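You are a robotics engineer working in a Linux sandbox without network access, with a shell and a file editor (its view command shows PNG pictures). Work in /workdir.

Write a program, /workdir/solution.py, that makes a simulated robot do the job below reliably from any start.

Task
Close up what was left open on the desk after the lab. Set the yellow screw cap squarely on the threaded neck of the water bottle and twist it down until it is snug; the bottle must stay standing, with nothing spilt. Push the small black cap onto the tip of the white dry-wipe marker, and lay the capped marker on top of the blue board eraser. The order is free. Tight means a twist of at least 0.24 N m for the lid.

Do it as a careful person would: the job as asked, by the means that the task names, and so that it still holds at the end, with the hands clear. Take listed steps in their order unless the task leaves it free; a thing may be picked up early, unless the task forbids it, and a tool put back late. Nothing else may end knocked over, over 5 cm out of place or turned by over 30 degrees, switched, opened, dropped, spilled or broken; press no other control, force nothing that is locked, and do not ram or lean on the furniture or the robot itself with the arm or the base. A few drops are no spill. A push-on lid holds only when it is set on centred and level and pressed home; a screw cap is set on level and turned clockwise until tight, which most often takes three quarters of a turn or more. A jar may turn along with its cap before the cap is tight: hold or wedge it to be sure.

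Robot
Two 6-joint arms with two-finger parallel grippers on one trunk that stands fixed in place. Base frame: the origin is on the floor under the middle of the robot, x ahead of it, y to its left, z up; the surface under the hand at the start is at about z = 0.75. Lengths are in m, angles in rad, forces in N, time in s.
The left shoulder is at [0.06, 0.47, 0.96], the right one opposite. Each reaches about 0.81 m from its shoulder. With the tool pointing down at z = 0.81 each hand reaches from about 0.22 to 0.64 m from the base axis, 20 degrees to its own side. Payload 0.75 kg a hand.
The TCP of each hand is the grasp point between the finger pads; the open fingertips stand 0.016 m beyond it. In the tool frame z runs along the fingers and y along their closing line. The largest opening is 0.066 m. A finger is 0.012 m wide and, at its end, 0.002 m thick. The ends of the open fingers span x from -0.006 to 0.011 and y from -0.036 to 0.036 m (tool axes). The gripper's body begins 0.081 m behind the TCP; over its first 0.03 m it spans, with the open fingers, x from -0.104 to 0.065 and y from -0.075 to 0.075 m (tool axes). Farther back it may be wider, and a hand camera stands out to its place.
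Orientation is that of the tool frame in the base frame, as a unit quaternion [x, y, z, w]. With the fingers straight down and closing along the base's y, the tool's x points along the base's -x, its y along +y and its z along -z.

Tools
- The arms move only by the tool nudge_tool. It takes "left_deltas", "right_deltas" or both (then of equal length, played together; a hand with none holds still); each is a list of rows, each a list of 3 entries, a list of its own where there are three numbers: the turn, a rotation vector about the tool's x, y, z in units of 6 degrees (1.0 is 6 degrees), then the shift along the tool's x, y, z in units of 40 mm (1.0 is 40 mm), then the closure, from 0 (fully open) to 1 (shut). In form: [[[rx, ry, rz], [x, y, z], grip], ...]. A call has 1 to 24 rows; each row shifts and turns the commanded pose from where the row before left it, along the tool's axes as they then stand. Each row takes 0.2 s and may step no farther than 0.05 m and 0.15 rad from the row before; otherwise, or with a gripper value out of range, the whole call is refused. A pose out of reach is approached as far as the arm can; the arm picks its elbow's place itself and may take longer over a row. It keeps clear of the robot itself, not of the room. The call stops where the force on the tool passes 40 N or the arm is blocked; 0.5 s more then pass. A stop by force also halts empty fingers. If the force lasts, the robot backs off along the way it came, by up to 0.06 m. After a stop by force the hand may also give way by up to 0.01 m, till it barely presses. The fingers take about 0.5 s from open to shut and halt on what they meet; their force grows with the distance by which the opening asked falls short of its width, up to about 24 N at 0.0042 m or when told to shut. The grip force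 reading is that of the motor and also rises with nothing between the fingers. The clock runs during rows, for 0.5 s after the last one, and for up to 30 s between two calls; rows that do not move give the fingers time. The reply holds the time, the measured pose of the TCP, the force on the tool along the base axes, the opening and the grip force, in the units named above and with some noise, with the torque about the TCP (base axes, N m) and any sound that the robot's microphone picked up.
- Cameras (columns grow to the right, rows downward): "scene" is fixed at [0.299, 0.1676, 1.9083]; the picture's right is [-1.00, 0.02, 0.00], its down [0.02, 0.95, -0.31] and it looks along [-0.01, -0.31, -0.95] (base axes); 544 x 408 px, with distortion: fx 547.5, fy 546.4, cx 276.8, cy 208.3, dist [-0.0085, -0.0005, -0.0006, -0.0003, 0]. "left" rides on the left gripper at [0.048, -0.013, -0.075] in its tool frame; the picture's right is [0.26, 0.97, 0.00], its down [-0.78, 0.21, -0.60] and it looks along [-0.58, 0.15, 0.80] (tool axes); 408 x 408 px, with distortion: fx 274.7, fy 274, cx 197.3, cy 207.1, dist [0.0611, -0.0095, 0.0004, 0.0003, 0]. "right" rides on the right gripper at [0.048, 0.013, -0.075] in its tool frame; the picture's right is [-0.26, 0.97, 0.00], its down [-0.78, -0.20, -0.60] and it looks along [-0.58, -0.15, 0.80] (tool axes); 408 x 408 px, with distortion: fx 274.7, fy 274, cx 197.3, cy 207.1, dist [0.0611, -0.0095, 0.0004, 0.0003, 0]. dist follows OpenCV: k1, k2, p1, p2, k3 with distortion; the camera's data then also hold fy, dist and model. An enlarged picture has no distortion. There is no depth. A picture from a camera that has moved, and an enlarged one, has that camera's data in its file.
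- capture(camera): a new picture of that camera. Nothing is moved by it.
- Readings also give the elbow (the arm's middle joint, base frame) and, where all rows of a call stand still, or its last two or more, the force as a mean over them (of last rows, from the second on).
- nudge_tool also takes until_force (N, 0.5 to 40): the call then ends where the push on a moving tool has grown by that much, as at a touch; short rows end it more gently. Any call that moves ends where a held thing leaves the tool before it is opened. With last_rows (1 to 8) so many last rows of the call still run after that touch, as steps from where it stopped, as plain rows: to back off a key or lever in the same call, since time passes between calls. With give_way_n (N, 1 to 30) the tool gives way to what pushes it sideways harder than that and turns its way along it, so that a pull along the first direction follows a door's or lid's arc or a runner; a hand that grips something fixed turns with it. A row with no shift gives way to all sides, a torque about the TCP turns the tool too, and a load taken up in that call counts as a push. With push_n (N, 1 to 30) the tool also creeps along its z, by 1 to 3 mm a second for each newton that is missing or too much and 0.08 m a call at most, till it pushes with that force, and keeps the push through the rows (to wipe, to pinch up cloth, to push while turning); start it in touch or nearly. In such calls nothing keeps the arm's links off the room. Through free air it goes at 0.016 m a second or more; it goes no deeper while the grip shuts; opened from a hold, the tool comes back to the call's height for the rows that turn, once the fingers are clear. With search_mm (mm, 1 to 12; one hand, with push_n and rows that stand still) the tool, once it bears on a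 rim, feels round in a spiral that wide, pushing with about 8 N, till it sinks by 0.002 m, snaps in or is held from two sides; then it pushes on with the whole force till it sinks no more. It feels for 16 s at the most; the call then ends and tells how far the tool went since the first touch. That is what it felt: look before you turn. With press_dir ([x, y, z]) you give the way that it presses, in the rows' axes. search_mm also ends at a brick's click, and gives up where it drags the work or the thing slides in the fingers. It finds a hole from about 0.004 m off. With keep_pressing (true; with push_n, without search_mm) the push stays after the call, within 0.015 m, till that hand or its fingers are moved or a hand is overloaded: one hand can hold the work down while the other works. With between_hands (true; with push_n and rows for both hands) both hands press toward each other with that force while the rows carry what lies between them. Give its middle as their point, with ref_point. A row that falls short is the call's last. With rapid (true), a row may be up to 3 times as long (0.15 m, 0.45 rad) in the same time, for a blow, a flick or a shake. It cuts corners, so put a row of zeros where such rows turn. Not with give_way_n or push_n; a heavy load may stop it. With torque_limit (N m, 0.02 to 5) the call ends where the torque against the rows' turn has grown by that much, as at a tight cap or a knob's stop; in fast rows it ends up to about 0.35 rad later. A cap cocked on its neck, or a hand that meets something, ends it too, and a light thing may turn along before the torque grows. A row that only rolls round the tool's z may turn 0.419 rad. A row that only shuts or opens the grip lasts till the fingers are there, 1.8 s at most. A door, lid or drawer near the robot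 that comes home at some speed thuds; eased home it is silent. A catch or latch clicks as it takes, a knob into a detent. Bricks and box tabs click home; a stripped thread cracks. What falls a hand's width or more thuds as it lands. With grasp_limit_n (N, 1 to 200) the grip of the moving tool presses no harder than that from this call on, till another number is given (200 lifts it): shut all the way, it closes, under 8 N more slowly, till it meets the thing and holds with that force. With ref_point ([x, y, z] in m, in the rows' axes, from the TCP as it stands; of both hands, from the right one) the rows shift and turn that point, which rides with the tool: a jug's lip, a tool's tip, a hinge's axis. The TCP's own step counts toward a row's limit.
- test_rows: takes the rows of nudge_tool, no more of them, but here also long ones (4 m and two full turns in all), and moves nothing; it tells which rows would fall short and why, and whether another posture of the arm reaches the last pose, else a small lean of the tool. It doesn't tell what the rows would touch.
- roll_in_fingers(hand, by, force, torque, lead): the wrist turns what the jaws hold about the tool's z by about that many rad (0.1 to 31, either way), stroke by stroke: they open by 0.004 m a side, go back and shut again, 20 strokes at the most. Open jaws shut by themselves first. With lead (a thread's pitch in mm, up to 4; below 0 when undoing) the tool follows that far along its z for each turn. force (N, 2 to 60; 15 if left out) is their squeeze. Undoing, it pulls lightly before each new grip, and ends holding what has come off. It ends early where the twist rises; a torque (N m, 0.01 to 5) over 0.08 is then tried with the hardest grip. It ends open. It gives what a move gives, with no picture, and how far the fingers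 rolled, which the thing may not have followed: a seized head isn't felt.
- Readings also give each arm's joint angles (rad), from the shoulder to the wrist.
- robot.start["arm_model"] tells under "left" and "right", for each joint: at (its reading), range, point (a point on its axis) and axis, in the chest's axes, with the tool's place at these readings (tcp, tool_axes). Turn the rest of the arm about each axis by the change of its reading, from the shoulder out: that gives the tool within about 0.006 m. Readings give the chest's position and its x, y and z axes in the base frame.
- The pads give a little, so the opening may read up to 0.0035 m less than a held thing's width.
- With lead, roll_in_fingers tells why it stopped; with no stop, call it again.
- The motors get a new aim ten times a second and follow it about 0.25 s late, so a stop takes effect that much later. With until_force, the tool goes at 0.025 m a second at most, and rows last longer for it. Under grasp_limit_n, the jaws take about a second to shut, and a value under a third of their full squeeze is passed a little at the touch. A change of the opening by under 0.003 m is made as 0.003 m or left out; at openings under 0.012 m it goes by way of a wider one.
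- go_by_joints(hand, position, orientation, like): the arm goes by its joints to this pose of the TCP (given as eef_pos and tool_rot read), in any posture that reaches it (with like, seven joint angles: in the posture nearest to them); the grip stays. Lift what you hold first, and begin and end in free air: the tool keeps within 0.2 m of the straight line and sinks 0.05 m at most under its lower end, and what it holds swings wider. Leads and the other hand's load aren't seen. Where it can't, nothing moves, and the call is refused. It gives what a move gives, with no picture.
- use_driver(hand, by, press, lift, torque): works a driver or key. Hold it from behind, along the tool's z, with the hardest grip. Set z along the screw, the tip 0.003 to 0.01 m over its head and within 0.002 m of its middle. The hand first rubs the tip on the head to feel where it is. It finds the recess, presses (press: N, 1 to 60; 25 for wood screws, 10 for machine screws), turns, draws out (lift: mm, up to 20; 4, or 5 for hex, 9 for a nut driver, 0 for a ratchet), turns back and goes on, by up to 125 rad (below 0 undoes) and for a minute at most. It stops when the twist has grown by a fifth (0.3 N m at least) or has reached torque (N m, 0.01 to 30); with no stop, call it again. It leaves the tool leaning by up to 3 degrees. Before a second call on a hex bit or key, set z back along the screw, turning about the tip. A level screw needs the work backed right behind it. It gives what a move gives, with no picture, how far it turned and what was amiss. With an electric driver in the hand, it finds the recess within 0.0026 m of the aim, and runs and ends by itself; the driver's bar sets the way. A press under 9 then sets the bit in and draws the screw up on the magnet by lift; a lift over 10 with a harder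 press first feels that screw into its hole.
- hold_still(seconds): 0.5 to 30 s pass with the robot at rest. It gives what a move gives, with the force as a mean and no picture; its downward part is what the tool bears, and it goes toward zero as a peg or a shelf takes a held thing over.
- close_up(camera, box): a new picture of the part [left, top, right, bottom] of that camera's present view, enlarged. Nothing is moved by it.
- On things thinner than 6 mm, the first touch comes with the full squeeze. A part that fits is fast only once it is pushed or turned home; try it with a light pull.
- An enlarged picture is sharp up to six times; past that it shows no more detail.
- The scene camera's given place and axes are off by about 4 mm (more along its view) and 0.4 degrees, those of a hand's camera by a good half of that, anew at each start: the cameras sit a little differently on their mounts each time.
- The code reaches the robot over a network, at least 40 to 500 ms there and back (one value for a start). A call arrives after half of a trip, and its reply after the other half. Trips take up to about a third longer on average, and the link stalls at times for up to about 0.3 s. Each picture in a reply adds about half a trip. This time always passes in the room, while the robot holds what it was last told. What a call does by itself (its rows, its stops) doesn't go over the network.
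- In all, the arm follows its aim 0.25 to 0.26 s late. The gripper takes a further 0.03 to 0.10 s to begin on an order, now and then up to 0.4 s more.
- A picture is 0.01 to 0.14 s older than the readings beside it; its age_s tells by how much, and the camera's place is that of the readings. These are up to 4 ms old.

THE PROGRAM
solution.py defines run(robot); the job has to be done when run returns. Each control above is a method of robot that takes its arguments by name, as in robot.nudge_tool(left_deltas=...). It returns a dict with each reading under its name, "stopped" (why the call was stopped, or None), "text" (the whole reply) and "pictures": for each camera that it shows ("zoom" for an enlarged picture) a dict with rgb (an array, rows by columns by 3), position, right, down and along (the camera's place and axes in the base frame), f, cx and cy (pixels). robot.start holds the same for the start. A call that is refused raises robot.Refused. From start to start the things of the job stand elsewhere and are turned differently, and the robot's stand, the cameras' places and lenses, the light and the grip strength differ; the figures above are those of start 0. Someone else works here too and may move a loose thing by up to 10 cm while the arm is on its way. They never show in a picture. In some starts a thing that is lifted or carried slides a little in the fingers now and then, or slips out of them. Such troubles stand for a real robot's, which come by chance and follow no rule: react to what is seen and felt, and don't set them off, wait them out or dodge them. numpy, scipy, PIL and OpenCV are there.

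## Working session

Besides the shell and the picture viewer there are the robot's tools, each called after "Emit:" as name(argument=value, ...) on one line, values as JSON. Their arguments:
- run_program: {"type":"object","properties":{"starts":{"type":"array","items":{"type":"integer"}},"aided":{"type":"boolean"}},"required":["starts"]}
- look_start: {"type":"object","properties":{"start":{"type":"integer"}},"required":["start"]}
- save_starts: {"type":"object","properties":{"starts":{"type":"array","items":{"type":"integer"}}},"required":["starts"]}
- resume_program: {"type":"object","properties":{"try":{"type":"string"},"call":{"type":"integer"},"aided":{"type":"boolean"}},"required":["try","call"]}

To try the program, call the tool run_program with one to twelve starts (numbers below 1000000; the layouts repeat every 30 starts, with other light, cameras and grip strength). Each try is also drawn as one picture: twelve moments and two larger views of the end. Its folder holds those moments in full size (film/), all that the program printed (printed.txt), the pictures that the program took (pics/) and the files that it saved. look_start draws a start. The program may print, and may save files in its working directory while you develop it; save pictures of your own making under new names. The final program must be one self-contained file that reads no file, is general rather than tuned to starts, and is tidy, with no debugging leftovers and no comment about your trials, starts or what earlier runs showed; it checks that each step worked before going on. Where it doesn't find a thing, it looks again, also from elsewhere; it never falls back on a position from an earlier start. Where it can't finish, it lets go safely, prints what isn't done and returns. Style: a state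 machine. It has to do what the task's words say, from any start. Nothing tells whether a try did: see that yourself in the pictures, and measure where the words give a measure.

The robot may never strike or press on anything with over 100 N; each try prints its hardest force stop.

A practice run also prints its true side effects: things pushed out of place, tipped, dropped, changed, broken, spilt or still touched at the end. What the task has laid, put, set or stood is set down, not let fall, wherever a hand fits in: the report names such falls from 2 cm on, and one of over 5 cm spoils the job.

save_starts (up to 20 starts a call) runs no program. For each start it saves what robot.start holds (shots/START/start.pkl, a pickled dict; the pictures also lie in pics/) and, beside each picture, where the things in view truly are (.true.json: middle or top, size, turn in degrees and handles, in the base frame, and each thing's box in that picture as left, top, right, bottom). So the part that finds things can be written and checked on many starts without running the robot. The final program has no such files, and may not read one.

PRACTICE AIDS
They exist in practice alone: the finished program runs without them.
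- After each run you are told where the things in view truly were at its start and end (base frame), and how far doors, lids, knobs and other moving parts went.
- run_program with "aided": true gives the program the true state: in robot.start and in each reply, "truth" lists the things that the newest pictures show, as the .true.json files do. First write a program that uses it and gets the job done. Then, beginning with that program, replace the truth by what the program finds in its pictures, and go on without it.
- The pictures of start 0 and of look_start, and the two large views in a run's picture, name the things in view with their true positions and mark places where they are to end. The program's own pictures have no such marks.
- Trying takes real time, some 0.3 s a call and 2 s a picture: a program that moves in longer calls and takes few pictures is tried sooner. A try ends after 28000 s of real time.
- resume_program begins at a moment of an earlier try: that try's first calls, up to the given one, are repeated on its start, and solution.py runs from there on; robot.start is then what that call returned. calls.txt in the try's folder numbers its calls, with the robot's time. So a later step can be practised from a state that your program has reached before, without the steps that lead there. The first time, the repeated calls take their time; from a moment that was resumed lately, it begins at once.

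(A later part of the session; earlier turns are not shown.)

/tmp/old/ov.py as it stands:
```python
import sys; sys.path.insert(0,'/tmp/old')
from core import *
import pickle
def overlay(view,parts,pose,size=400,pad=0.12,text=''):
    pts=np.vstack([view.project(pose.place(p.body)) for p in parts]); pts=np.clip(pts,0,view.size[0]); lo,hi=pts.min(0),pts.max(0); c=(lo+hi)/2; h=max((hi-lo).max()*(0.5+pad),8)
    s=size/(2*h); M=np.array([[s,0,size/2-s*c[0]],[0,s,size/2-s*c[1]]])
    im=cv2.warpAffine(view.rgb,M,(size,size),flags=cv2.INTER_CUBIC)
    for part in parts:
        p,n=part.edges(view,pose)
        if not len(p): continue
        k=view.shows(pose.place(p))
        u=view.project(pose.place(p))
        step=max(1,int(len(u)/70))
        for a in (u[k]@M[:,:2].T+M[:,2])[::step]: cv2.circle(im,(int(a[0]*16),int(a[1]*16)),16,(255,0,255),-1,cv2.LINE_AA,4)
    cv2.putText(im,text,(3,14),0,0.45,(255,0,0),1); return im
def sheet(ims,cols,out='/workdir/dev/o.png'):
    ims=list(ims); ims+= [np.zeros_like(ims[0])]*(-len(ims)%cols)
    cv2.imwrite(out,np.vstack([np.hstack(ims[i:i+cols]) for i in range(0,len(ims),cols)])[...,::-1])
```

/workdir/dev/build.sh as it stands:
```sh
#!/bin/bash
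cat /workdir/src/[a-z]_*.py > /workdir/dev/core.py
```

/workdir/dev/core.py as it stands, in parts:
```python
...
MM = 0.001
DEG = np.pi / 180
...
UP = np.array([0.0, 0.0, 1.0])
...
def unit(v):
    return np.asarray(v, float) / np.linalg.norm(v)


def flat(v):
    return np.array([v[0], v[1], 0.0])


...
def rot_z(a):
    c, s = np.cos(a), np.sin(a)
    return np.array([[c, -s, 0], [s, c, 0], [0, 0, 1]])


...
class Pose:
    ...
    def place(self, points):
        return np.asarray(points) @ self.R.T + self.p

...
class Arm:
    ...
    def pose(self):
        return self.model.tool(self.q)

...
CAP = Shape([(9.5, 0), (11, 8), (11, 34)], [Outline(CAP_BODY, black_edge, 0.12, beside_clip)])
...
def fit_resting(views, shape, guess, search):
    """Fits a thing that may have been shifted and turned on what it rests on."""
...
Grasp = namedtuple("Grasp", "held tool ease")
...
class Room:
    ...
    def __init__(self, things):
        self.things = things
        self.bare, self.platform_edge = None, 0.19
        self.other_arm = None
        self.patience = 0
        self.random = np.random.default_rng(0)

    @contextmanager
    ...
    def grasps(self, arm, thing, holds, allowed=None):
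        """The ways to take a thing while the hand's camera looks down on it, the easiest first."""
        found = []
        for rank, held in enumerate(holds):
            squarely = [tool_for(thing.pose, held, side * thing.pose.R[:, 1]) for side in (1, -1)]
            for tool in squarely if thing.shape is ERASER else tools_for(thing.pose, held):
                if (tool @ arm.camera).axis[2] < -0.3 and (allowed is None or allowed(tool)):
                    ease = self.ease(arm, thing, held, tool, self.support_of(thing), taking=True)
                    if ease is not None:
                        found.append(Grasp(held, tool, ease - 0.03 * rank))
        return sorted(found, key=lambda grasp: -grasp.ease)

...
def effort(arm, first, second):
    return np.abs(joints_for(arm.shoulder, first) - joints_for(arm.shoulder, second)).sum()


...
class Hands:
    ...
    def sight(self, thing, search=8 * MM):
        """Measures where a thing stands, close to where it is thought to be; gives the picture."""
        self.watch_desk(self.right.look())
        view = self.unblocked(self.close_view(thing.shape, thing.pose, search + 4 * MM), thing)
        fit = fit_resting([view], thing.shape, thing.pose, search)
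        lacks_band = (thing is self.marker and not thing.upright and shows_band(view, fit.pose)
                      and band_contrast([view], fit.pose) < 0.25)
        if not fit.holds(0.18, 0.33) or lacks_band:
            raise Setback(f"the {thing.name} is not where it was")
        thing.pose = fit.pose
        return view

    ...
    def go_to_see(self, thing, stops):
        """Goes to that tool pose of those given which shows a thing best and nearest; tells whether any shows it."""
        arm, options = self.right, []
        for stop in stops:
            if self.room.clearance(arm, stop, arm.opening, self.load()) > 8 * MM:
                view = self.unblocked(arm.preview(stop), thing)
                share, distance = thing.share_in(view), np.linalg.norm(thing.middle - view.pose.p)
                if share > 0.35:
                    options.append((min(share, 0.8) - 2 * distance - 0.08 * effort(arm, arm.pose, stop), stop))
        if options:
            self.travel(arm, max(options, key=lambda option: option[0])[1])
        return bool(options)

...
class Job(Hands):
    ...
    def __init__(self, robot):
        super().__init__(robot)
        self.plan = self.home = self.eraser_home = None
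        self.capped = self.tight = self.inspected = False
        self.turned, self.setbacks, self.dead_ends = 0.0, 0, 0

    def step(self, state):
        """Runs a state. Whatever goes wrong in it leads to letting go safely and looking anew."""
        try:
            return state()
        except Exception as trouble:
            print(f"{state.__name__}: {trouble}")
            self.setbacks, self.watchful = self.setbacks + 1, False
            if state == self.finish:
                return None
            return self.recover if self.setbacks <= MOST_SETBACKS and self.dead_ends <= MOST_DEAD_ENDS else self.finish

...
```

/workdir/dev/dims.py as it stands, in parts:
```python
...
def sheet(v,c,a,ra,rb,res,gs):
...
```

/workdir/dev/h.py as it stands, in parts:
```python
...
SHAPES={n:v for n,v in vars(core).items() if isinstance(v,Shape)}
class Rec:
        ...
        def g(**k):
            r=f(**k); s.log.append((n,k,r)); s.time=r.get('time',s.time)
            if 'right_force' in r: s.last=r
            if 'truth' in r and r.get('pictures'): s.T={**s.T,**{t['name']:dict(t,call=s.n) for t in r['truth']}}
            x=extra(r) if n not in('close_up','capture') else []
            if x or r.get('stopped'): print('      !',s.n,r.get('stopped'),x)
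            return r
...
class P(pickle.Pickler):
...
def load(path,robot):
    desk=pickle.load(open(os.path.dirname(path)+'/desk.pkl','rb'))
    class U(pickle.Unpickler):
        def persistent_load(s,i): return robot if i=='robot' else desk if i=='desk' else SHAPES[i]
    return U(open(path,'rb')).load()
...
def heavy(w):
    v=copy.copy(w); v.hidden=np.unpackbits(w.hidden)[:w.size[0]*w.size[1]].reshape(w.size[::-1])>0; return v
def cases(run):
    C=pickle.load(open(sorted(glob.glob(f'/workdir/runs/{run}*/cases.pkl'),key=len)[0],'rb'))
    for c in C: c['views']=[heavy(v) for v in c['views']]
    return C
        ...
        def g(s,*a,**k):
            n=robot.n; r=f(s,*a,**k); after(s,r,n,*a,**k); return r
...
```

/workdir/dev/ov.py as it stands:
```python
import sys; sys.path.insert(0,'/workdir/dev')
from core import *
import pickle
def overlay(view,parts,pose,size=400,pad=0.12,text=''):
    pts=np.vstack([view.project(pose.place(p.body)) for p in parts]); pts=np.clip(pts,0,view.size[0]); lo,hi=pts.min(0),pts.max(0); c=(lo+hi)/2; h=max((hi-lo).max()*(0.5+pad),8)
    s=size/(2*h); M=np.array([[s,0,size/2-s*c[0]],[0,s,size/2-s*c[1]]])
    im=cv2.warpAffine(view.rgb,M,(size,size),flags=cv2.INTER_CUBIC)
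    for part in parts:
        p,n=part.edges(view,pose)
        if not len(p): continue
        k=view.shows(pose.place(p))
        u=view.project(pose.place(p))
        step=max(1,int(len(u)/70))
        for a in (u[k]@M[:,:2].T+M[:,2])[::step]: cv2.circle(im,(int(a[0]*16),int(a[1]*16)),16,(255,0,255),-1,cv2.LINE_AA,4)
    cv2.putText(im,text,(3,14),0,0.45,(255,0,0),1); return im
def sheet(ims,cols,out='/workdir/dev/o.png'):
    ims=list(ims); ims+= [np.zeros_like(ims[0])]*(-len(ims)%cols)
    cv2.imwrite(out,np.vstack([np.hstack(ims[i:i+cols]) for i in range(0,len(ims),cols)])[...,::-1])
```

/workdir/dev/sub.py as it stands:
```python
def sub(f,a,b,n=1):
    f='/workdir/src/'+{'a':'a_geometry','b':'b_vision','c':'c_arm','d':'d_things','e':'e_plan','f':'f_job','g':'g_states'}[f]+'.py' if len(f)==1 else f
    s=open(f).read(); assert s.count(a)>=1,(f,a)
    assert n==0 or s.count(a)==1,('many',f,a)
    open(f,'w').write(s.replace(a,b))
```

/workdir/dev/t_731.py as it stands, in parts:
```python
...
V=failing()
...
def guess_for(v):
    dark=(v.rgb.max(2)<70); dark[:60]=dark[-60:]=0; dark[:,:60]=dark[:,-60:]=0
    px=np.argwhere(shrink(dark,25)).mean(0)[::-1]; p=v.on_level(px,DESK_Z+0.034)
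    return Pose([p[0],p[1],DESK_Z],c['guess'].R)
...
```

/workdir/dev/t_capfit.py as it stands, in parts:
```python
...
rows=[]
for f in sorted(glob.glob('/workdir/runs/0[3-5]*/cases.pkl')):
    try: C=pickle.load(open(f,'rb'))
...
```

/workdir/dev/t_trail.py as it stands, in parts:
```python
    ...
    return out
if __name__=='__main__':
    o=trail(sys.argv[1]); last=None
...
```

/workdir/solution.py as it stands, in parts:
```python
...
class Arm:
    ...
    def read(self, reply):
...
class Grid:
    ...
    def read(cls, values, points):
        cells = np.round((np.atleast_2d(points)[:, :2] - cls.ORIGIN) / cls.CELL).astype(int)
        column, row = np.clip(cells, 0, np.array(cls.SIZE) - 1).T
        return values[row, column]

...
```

```bash
cd /workdir && bash dev/build.sh && cat dev/h.py && cat > dev/t_731c.py <<'E'
from t_731 import *
import sys
def best(v,shape,guess,search,shares):
    return max((fit_resting([v],shape,guess,search*s) for s in shares),key=lambda f:f.agreed)
v=V[0]; g=fit_resting([v],CAP,guess_for(v),8*MM).pose
up=unit(flat(v.pose.p-g.p)); side=np.cross(UP,up)
for shares in ((1,),(1,1/3),(1,0.4),(1,0.5,0.25)):
  print('shares',shares)
  for clip in (0,30,180):
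    print(' clip',clip)
    for a in (-3,0,3):
        row=[]
        for b in (-5,-4,-3,-2,-1,0,1,2,3,4,5):
            f=best(v,CAP,Pose(g.p+a*MM*side+b*MM*up,g.R@rot_z(clip*DEG)),8*MM,shares); row.append('%.2f(%.1f)'%(f.agreed,np.linalg.norm(f.pose.p-g.p)*1e3))
        print('  %2d'%a,' '.join(row))
E
cd dev && python t_731c.py
```

```text
import sys; sys.path.insert(0,'/workdir/dev')
import contextlib, traceback, time, pickle, os, glob
import core
from core import *
import ov
np.set_printoptions(precision=2,suppress=True,linewidth=220)
def angle_between(a, b): return float(np.arctan2(np.linalg.norm(np.cross(a, b)), np.dot(a, b)))
SHAPES={n:v for n,v in vars(core).items() if isinstance(v,Shape)}
class Rec:
    def __init__(s,robot,start=None,base=0):
        s.r=robot; s.start=start or robot.start; s.log=[('start',{},s.start)]; s.Refused=robot.Refused; s.base=base; s.T={}; s.time=0; s.last=s.start
    def __getattr__(s,n):
        f=getattr(s.r,n)
        def g(**k):
            r=f(**k); s.log.append((n,k,r)); s.time=r.get('time',s.time)
            if 'right_force' in r: s.last=r
            if 'truth' in r and r.get('pictures'): s.T={**s.T,**{t['name']:dict(t,call=s.n) for t in r['truth']}}
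            x=extra(r) if n not in('close_up','capture') else []
            if x or r.get('stopped'): print('      !',s.n,r.get('stopped'),x)
            return r
        return g
    @property
    def n(s): return s.base+len(s.log)-1
    def save(s): pickle.dump(s.log,open('log.pkl','wb'))
def extra(r):
    return [l for l in r['text'].split('\n') if not l.startswith(('left_','right_','chest','time','left joints','right joints','stops so far'))]
class P(pickle.Pickler):
    def persistent_id(s,o):
        if isinstance(o,Rec): return 'robot'
        if isinstance(o,DeskMap): return 'desk'
        if isinstance(o,Shape): return next(n for n,v in SHAPES.items() if v is o)
def load(path,robot):
    desk=pickle.load(open(os.path.dirname(path)+'/desk.pkl','rb'))
    class U(pickle.Unpickler):
        def persistent_load(s,i): return robot if i=='robot' else desk if i=='desk' else SHAPES[i]
    return U(open(path,'rb')).load()
def snapshot(job,state):
    r=job.robot
    if not os.path.exists('desk.pkl') and job.desk.wood.any(): pickle.dump(job.desk,open('desk.pkl','wb'))
    P(open(f'snap_{r.n}.pkl','wb')).dump((vars(job),state.__name__,r.start))
FITS=[]; CASES=[]
def light(v):
    w=copy.copy(v); w.hidden=np.packbits(v.hidden); return w
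def heavy(w):
    v=copy.copy(w); v.hidden=np.unpackbits(w.hidden)[:w.size[0]*w.size[1]].reshape(w.size[::-1])>0; return v
def cases(run):
    C=pickle.load(open(sorted(glob.glob(f'/workdir/runs/{run}*/cases.pkl'),key=len)[0],'rb'))
    for c in C: c['views']=[heavy(v) for v in c['views']]
    return C
def watch(robot):
    f0=core.fit_outline
    def fit(views,parts,pose_of,spread,search):
        f=f0(views,parts,pose_of,spread,search)
        if len(views)==1:
            FITS.append(ov.overlay(views[0],parts,f.pose,240,text=f'{robot.n} {f.in_sight:.2f} {f.agreed:.2f}'))
            fr=sys._getframe(1).f_locals
            if 'shape' in fr and len(CASES)<400: CASES.append(dict(call=robot.n,kind=sys._getframe(1).f_code.co_name,shape=next(n for n,v in SHAPES.items() if v is fr['shape']),views=[light(v) for v in views],guess=pose_of(np.zeros(len(spread))),search=search,fit=f,tool=fr.get('tool'),truth=dict(robot.T)))
            g=pose_of(np.zeros(len(spread))).gap_to(f.pose)
            print('      fit',robot.n,sys._getframe(1).f_code.co_name,g[:3]*1e3,g[3:]/DEG,'%.2f %.2f'%(f.in_sight,f.agreed))
        return f
    core.fit_outline=fit
    def wrapm(cls,name,after):
        f=getattr(cls,name)
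        def g(s,*a,**k):
            n=robot.n; r=f(s,*a,**k); after(s,r,n,*a,**k); return r
        setattr(cls,name,g)
    def aft_settle(s,r,n,goal,*a,**k): show(s,goal,f'      settle {r} in {robot.n-n}')
    wrapm(Arm,'settle',aft_settle)
    wrapm(Arm,'hover',lambda s,r,n,goal,*a,**k: show(s,goal,f'      hover {r} in {robot.n-n}'))
    def aft_take(s,r,n,q,camera,cov):
        if not r: print('      rejected sighting')
    wrapm(Arm,'take_in',aft_take)
    b0=Thing.bareness
    def bareness(s,view):
        b=b0(s,view)
        if b>(0.1 if s.shape is ERASER else 0.7): print('      bare',robot.n,s.name,'%.2f'%b,'scene' if view.pose.p[2]>1.4 else 'hand')
        return b
    Thing.bareness=bareness
    l0=Arm.look
    def look(s,around=None,width=None):
        b=s.pose; n=len(s.sightings); v=l0(s,around,width); v.located=len(s.sightings)!=n
        if around is None: g=b.gap_to(s.pose); print('      look',robot.n,s.side,v.located,g[:3]*1e3,g[3:]/DEG)
        return v
    Arm.look=look
    wrapm(Arm,'grip',lambda s,r,n,o,*a,**k: o==0 and print('      grip',robot.n,s.opening,robot.last[s.side+'_finger_force']))
def desc(arm,t):
    q=joints_for(arm.shoulder,t); return 'p%s lean%.0f az%.0f q%s'%(t.p.round(3).tolist(),angle_between(t.axis,-UP)/DEG,azimuth(t.axis)/DEG,q[2:].round(1))
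def show(A,goal=None,tag=''):
    r=A.robot.last; s=A.side
    e='' if goal is None else f"err {goal.gap_to(A.pose)[:3]*1e3} {goal.gap_to(A.pose)[3:]/DEG}"
    print(tag,A.robot.n,e,'F',r[s+'_force'],'T',r[s+'_wrist_torque'],'w',r[s+'_width'])
NAMES={'marker':'dry-wipe marker','marker cap':'marker cap','screw cap':'lid','bottle':'water bottle','eraser':'board eraser'}
def tr(robot,*names,cam=None):
    if cam: robot.capture(camera=cam)
    for n in names or NAMES:
        t=robot.T.get(NAMES[n])
        if t: print('      truth',n,t['centre'],'yaw',t['yaw'],'tilt',t['tilt'],t['foot_top_z'],'' if t['call']==robot.n else 'OLD')
def harness(cls=Job,resume=None,state=None,until=None,steps=45):
    def run(robot):
        robot=Rec(robot); t0=time.time()
        with open('out.txt','w',buffering=1) as f, contextlib.redirect_stdout(f):
            try:
                watch(robot)
                if resume:
                    d,name,robot.start=load('/workdir/runs/%s/snap_%d.pkl'%resume,robot); robot.base=resume[1]
                    job=cls.__new__(cls); vars(job).update(d); st=getattr(job,state or name)
                else: job=cls(robot); st=job.start
                for i in range(steps):
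                    if st is None: break
                    if st.__name__!='decide': print('==',st.__name__,'call',robot.n,'t',robot.time,'real %.0f'%(time.time()-t0)); snapshot(job,st)
                    if st.__name__==until: break
                    st=job.step(st)
                print('== end call',robot.n,'t',robot.time,'real %.0f'%(time.time()-t0))
            except Exception: traceback.print_exc(file=f)
            finally:
                robot.save(); pickle.dump(CASES,open('cases.pkl','wb'))
                for k in range(0,len(FITS),35): ov.sheet(FITS[k:k+35],7,f'fits{k//35}.png')
    return run
def short(P): return '%s tilt %.1f az %.0f'%(P.p*1e3,angle_between(P.axis,UP)/DEG,azimuth(P.axis)/DEG)
class Verbose(Job):
    def carry_out(self):
        print('  ',self.plan.thing.name,'pick',desc(self.right,self.plan.grasp.tool),'| put',desc(self.right,self.plan.tool))
        super().carry_out()
    def let_go(self):
        t=self.carried; super().let_go(); tr(self.robot,t.name,cam='right' if self.robot.T else None); t.pose and print('      believed',t.middle*1e3)
    def sight_in_hand(self,*a):
        b=self.held; r=super().sight_in_hand(*a); m=UP*self.carried.shape.length/2
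        print('      in hand',r,'moved',(self.held.place(m)-b.place(m))*1e3,turn_of(self.held.R@b.R.T)/DEG,'middle',short(self.right.pose@self.held@Pose(m))); tr(self.robot,self.carried.name)
        return r
    def look_around(self):
        super().look_around()
        CASES.append(dict(call=self.robot.n,kind='survey',shape=None,views=[light(v) for v in self.views],truth=dict(self.robot.T),found={t.name:t.pose for t in self.room.things}))
        print('      platform',self.room.platform_edge)
        for t in self.room.things: print('      found',t.name,None if t.pose is None else short(t.pose@Pose(UP*t.shape.length/2)))
shares (1,)
 clip 0
  -3 0.50(0.0) 0.50(0.0) 0.31(6.7) 0.31(6.7) 0.50(0.0) 0.50(0.0) 0.50(0.0) 0.50(0.0) 0.50(0.0) 0.50(0.0) 0.50(0.0)
   0 0.50(0.0) 0.50(0.0) 0.32(6.7) 0.32(6.7) 0.32(6.7) 0.50(0.0) 0.50(0.0) 0.50(0.0) 0.50(0.0) 0.50(0.0) 0.50(0.0)
   3 0.50(0.0) 0.50(0.0) 0.31(6.7) 0.31(6.7) 0.50(0.0) 0.50(0.0) 0.50(0.0) 0.50(0.0) 0.50(0.0) 0.50(0.0) 0.50(0.0)
 clip 30
  -3 0.46(0.0) 0.46(0.0) 0.46(0.0) 0.31(6.7) 0.46(0.0) 0.46(0.0) 0.46(0.0) 0.46(0.0) 0.46(0.0) 0.46(0.0) 0.46(0.0)
   0 0.46(0.0) 0.46(0.0) 0.46(0.0) 0.32(6.7) 0.32(6.7) 0.46(0.0) 0.46(0.0) 0.46(0.0) 0.46(0.0) 0.46(0.0) 0.46(0.0)
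   3 0.46(0.0) 0.46(0.0) 0.46(0.0) 0.31(6.7) 0.46(0.0) 0.46(0.0) 0.46(0.0) 0.46(0.0) 0.46(0.0) 0.46(0.0) 0.46(0.0)
 clip 180
  -3 0.58(0.0) 0.58(0.0) 0.58(0.0) 0.58(0.0) 0.58(0.0) 0.58(0.0) 0.58(0.0) 0.58(0.0) 0.58(0.0) 0.58(0.0) 0.58(0.0)
   0 0.58(0.0) 0.58(0.0) 0.58(0.0) 0.58(0.0) 0.58(0.0) 0.58(0.0) 0.58(0.0) 0.58(0.0) 0.58(0.0) 0.58(0.0) 0.58(0.0)
   3 0.58(0.0) 0.58(0.0) 0.58(0.0) 0.58(0.0) 0.58(0.0) 0.58(0.0) 0.58(0.0) 0.58(0.0) 0.58(0.0) 0.58(0.0) 0.58(0.0)
shares (1, 0.3333333333333333)
 clip 0
  -3 0.50(0.0) 0.50(0.0) 0.31(6.7) 0.51(0.0) 0.50(0.0) 0.50(0.0) 0.50(0.0) 0.50(0.0) 0.50(0.0) 0.50(0.0) 0.50(0.0)
   0 0.50(0.0) 0.50(0.0) 0.51(0.1) 0.50(0.0) 0.50(0.0) 0.50(0.0) 0.50(0.0) 0.50(0.0) 0.50(0.0) 0.50(0.0) 0.50(0.0)
   3 0.50(0.0) 0.50(0.0) 0.50(0.1) 0.50(0.0) 0.50(0.0) 0.50(0.0) 0.50(0.0) 0.50(0.0) 0.50(0.0) 0.50(0.0) 0.50(0.0)
 clip 30
  -3 0.46(0.0) 0.46(0.0) 0.46(0.0) 0.34(1.8) 0.46(0.0) 0.46(0.0) 0.46(0.0) 0.46(0.0) 0.46(0.0) 0.46(0.0) 0.46(0.0)
   0 0.46(0.0) 0.46(0.0) 0.46(0.1) 0.46(0.1) 0.46(0.1) 0.46(0.0) 0.46(0.0) 0.46(0.0) 0.46(0.0) 0.46(0.0) 0.46(0.0)
   3 0.46(0.0) 0.46(0.0) 0.46(0.0) 0.46(0.1) 0.46(0.0) 0.46(0.0) 0.46(0.0) 0.46(0.0) 0.46(0.0) 0.46(0.0) 0.46(0.0)
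 clip 180
  -3 0.58(0.0) 0.58(0.0) 0.58(0.0) 0.58(0.0) 0.58(0.0) 0.58(0.0) 0.58(0.0) 0.58(0.0) 0.58(0.0) 0.58(0.0) 0.58(0.0)
   0 0.58(0.0) 0.58(0.0) 0.58(0.0) 0.58(0.0) 0.58(0.0) 0.58(0.0) 0.58(0.0) 0.58(0.0) 0.58(0.0) 0.58(0.0) 0.58(0.0)
   3 0.58(0.0) 0.58(0.0) 0.58(0.0) 0.58(0.0) 0.58(0.0) 0.58(0.0) 0.58(0.0) 0.58(0.0) 0.58(0.0) 0.58(0.0) 0.58(0.0)
shares (1, 0.4)
 clip 0
  -3 0.50(0.0) 0.50(0.0) 0.39(6.9) 0.50(0.0) 0.50(0.0) 0.50(0.0) 0.50(0.0) 0.50(0.0) 0.50(0.0) 0.50(0.0) 0.50(0.0)
   0 0.50(0.0) 0.50(0.0) 0.50(0.0) 0.50(0.0) 0.50(0.0) 0.50(0.0) 0.50(0.0) 0.50(0.0) 0.50(0.0) 0.50(0.0) 0.50(0.0)
   3 0.50(0.0) 0.50(0.0) 0.50(0.0) 0.50(0.0) 0.50(0.0) 0.50(0.0) 0.50(0.0) 0.50(0.0) 0.50(0.0) 0.50(0.0) 0.50(0.0)
 clip 30
  -3 0.46(0.0) 0.46(0.0) 0.46(0.0) 0.46(0.1) 0.46(0.1) 0.46(0.0) 0.46(0.0) 0.46(0.0) 0.46(0.0) 0.46(0.0) 0.46(0.0)
   0 0.46(0.0) 0.46(0.0) 0.46(0.1) 0.46(0.1) 0.46(0.0) 0.46(0.0) 0.46(0.0) 0.46(0.0) 0.46(0.0) 0.46(0.0) 0.46(0.0)
   3 0.46(0.0) 0.46(0.0) 0.46(0.1) 0.46(0.1) 0.46(0.0) 0.46(0.0) 0.46(0.0) 0.46(0.0) 0.46(0.0) 0.46(0.0) 0.46(0.0)
 clip 180
  -3 0.58(0.0) 0.58(0.0) 0.58(0.0) 0.58(0.0) 0.58(0.0) 0.58(0.0) 0.58(0.0) 0.58(0.0) 0.58(0.0) 0.58(0.0) 0.58(0.0)
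   0 0.58(0.0) 0.58(0.0) 0.58(0.0) 0.58(0.0) 0.58(0.0) 0.58(0.0) 0.58(0.0) 0.58(0.0) 0.58(0.0) 0.58(0.0) 0.58(0.0)
   3 0.58(0.0) 0.58(0.0) 0.58(0.0) 0.58(0.0) 0.58(0.0) 0.58(0.0) 0.58(0.0) 0.58(0.0) 0.58(0.0) 0.58(0.0) 0.58(0.0)
shares (1, 0.5, 0.25)
 clip 0
  -3 0.50(0.0) 0.50(0.0) 0.32(6.7) 0.50(0.0) 0.50(0.0) 0.50(0.0) 0.50(0.0) 0.50(0.0) 0.50(0.0) 0.50(0.0) 0.50(0.0)
   0 0.50(0.0) 0.50(0.0) 0.51(0.1) 0.51(0.1) 0.50(0.0) 0.50(0.0) 0.50(0.0) 0.50(0.0) 0.50(0.0) 0.50(0.0) 0.50(0.0)
   3 0.50(0.0) 0.50(0.0) 0.50(0.0) 0.50(0.0) 0.50(0.0) 0.50(0.0) 0.50(0.0) 0.50(0.0) 0.50(0.0) 0.50(0.0) 0.50(0.0)
 clip 30
  -3 0.46(0.0) 0.46(0.0) 0.46(0.1) 0.46(0.1) 0.46(0.0) 0.46(0.0) 0.46(0.0) 0.46(0.0) 0.46(0.0) 0.46(0.0) 0.46(0.0)
   0 0.46(0.0) 0.46(0.0) 0.46(0.2) 0.46(0.1) 0.46(0.1) 0.46(0.0) 0.46(0.0) 0.46(0.0) 0.46(0.0) 0.46(0.0) 0.46(0.0)
   3 0.46(0.0) 0.46(0.0) 0.46(0.1) 0.45(0.1) 0.46(0.0) 0.46(0.0) 0.46(0.0) 0.46(0.0) 0.46(0.0) 0.46(0.0) 0.46(0.0)
 clip 180
  -3 0.58(0.0) 0.58(0.0) 0.58(0.0) 0.58(0.0) 0.58(0.0) 0.58(0.0) 0.58(0.0) 0.58(0.0) 0.58(0.0) 0.58(0.0) 0.58(0.0)
   0 0.58(0.0) 0.58(0.0) 0.59(0.1) 0.58(0.0) 0.58(0.0) 0.58(0.0) 0.58(0.0) 0.58(0.0) 0.58(0.0) 0.58(0.0) 0.58(0.0)
   3 0.58(0.0) 0.58(0.0) 0.58(0.0) 0.58(0.0) 0.58(0.0) 0.58(0.0) 0.58(0.0) 0.58(0.0) 0.58(0.0) 0.58(0.0) 0.58(0.0)
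```

```bash
cd /workdir/dev && python t_731.py && ls -la o.png
```

```text
17 [ 0.33 -0.1   0.95] [ 0.51 -0.31 -0.8 ] [ 0.71 -0.71  0.  ]
0.50 0.50 0.50 0.50 0.51 0.50 0.50 0.51 0.51 0.50 0.51 0.50 0.50 0.50 0.50 0.50 0.51 -rw-r--r-- 1 agent agent 359937 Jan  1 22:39 o.png
```

View /workdir/dev/o.png

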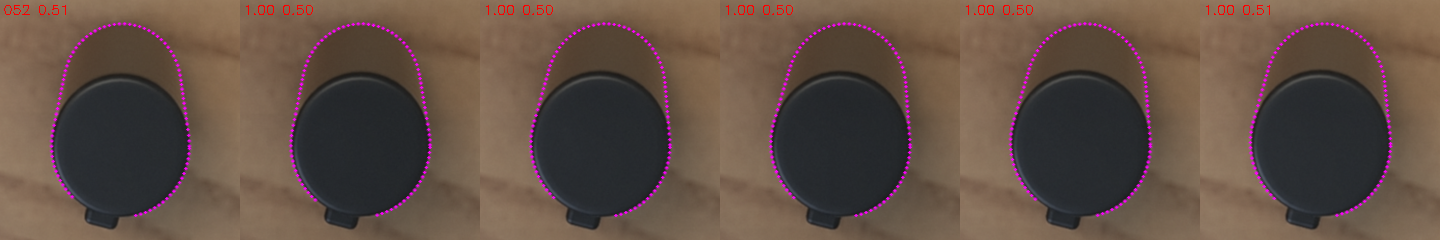

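```bash
cd /workdir/dev && cat > t_two.py <<'E'
import sys,glob,pickle
from h import *
from multiprocessing import Pool
def one(f):
    out=[]
    try: C=pickle.load(open(f,'rb'))
    except Exception as e: return out
    for c in C:
        if c['kind']=='fit_resting':
            v=heavy(c['views'][0]); sh=SHAPES[c['shape']]
            a=fit_resting([v],sh,c['guess'],c['search']); b=fit_resting([v],sh,c['guess'],0.4*c['search'])
            m=UP*sh.length/2
            d=np.linalg.norm(a.pose.place(m)-b.pose.place(m))*1e3
            im=None
            if b.agreed>a.agreed and d>0.7:
                im=[ov.overlay(v,sh.parts,x.pose,240,text='%s %d %.2f d%.1f'%(f.split('/')[-2][1:].replace('_start',':'),c['call'],x.agreed,d)) for x in (a,b)]
            out.append((c['shape'],f.split('/')[-2],c['call'],a.agreed,b.agreed,d,im,a.in_sight,b.in_sight))
    return out
if __name__=='__main__':
    cv2.setNumThreads(1)
    R=[r for o in Pool(4).map(one,sorted(glob.glob('/workdir/runs/0[3-5]*/cases.pkl'))) for r in o]
    print(len(R),'narrow wins',sum(r[4]>r[3] for r in R))
    W=[r for r in R if r[4]>r[3]]
    print('d pct',np.percentile([r[5] for r in W],[50,90,99,100]))
    ims=[]
    for r in sorted(W,key=lambda r:-r[5]):
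        if r[6]: print(r[0],r[1],r[2],'%.2f %.2f d%.1f  sight %.2f %.2f'%(*r[3:6],*r[7:])); ims+=r[6]
    if ims: ov.sheet(ims[:36],6)
E
nproc; time OMP_NUM_THREADS=1 python t_two.py
```

```text
2
278 narrow wins 50
d pct [0.01 0.03 4.13 5.16]
CAPPED_MARKER 048_start22 180 0.48 0.63 d5.2  sight 0.70 0.69
CAPPED_MARKER 040_start309 189 0.50 0.54 d3.1  sight 0.79 0.79
CAP 036_start1 140 0.88 0.99 d0.9  sight 1.00 1.00
real	0m8.699s
user	0m16.206s
sys	0m0.349s
```

View /workdir/dev/o.png

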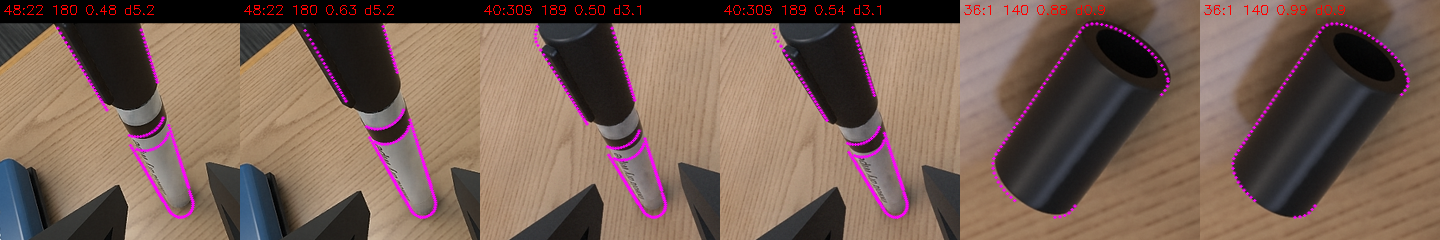

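```bash
cd /workdir/dev && cat sub.py && cat > ed4.py <<'E'
from sub import sub
sub('f','''        fit = fit_resting([view], thing.shape, thing.pose, search)
''','''        fit = max((fit_resting([view], thing.shape, thing.pose, reach) for reach in (search, 0.4 * search)),
                  key=lambda fit: fit.agreed)
''')
sub('f','''                    options.append((min(share, 0.8) - 2 * distance - 0.08 * effort(arm, arm.pose, stop), stop))
''','''                    merit = min(share, 0.8) - 2 * distance - 0.08 * effort(arm, arm.pose, stop)
                    options.append((merit + self.room.whim(), stop))
''')
sub('e','''        self.patience = 0
        self.random = np.random.default_rng(0)
''','''        self.patience = self.repeats = 0
        self.random = np.random.default_rng(0)

    def whim(self):
        """A chance bonus for a pose, so that a step which keeps failing is tried in other ways."""
        return self.random.normal(0, 0.15 * self.repeats) if self.repeats else 0.0
''')
sub('e','''found.append(Grasp(held, tool, ease - 0.03 * rank))''','''found.append(Grasp(held, tool, ease - 0.03 * rank + self.whim()))''')
sub('g','''        self.turned, self.setbacks, self.dead_ends = 0.0, 0, 0
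''','''        self.turned, self.setbacks, self.dead_ends, self.failures = 0.0, 0, 0, Counter()
''')
sub('g','''        try:
            return state()
        except Exception as trouble:
            print(f"{state.__name__}: {trouble}")
''','''        self.room.repeats = min(max(self.failures.values(), default=1) - 1, 3)
        try:
            following = state()
            del self.failures[state.__name__]
            return following
        except Exception as trouble:
            print(f"{state.__name__}: {trouble}")
            self.failures[state.__name__] += 1
''')
E
python ed4.py; cd ..; head -30 src/a_geometry.py; cat src/header.txt; cat dev/final.sh dev/build.sh dev/devsol.sh
```

```text
def sub(f,a,b,n=1):
    f='/workdir/src/'+{'a':'a_geometry','b':'b_vision','c':'c_arm','d':'d_things','e':'e_plan','f':'f_job','g':'g_states'}[f]+'.py' if len(f)==1 else f
    s=open(f).read(); assert s.count(a)>=1,(f,a)
    assert n==0 or s.count(a)==1,('many',f,a)
    open(f,'w').write(s.replace(a,b))
import copy
from collections import namedtuple
from contextlib import contextmanager, suppress
from functools import lru_cache

import cv2
import numpy as np
from scipy.optimize import least_squares
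from scipy.sparse.csgraph import dijkstra
from scipy.spatial import cKDTree
from scipy.spatial.transform import Rotation

MM = 0.001
DEG = np.pi / 180
DESK_Z = 0.75
UP = np.array([0.0, 0.0, 1.0])


class Setback(Exception):
    """A step did not work; the state machine looks again and decides anew."""


# ------------------------------------------------------------------ geometry

def unit(v):
    return np.asarray(v, float) / np.linalg.norm(v)


def flat(v):
    return np.array([v[0], v[1], 0.0])
"""Caps the marker and lays it on the eraser, and screws the cap onto the water bottle.

The desk's wood grain is mapped with the scene camera and tells each hand camera where it truly is.
Things are found by colour and measured by fitting their outlines. The right hand stands the marker
up, sets its cap on, presses it home and lays the marker on the eraser. It then brings the bottle
within reach of the left hand, which steadies it while the screw cap is turned tight, and carries it back.

`Job` is the state machine. A step that fails raises `Setback`; the hands then let go safely, all
things are looked for anew, and the next step is chosen from what is seen.
"""
#!/bin/bash
bash /workdir/dev/build.sh; (cat /workdir/src/header.txt; echo; cat /workdir/dev/core.py) > /workdir/solution.py
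#!/bin/bash
cat /workdir/src/[a-z]_*.py > /workdir/dev/core.py
#!/bin/bash
bash /workdir/dev/build.sh; printf "import sys; sys.path.insert(0,'/workdir/dev')\nfrom h import *\nrun=harness(Verbose,steps=90)\n" > /workdir/solution.py
```

```bash
cd /workdir && sed -i 's/^from collections import namedtuple/from collections import Counter, namedtuple/' src/a_geometry.py && bash dev/final.sh && python dev/lint.py; python -c "
import ast;ast.parse(open('solution.py').read())"; awk 'length>120' solution.py | wc -l; diff dev/final_050.py solution.py; cp solution.py dev/final_053.py; cp -r src src_bak_053
```

```text
once: ['__matmul__', 'data']
never read: ['data']
beside_clip {'eye'}
is_yellow {'wood'}
is_blue {'wood'}
0
13c13
< from collections import namedtuple
---
> from collections import Counter, namedtuple
1306c1306
<         self.patience = 0
---
>         self.patience = self.repeats = 0
1308a1309,1312
>     def whim(self):
>         """A chance bonus for a pose, so that a step which keeps failing is tried in other ways."""
>         return self.random.normal(0, 0.15 * self.repeats) if self.repeats else 0.0
> 
1438c1442
<                         found.append(Grasp(held, tool, ease - 0.03 * rank))
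---
>                         found.append(Grasp(held, tool, ease - 0.03 * rank + self.whim()))
1707c1711,1712
<         fit = fit_resting([view], thing.shape, thing.pose, search)
---
>         fit = max((fit_resting([view], thing.shape, thing.pose, reach) for reach in (search, 0.4 * search)),
>                   key=lambda fit: fit.agreed)
1730c1735,1736
<                     options.append((min(share, 0.8) - 2 * distance - 0.08 * effort(arm, arm.pose, stop), stop))
---
>                     merit = min(share, 0.8) - 2 * distance - 0.08 * effort(arm, arm.pose, stop)
>                     options.append((merit + self.room.whim(), stop))
1958c1964
<         self.turned, self.setbacks, self.dead_ends = 0.0, 0, 0
---
>         self.turned, self.setbacks, self.dead_ends, self.failures = 0.0, 0, 0, Counter()
1961a1968
>         self.room.repeats = min(max(self.failures.values(), default=1) - 1, 3)
1963c1970,1972
<             return state()
---
>             following = state()
>             del self.failures[state.__name__]
>             return following
1965a1975
>             self.failures[state.__name__] += 1
```

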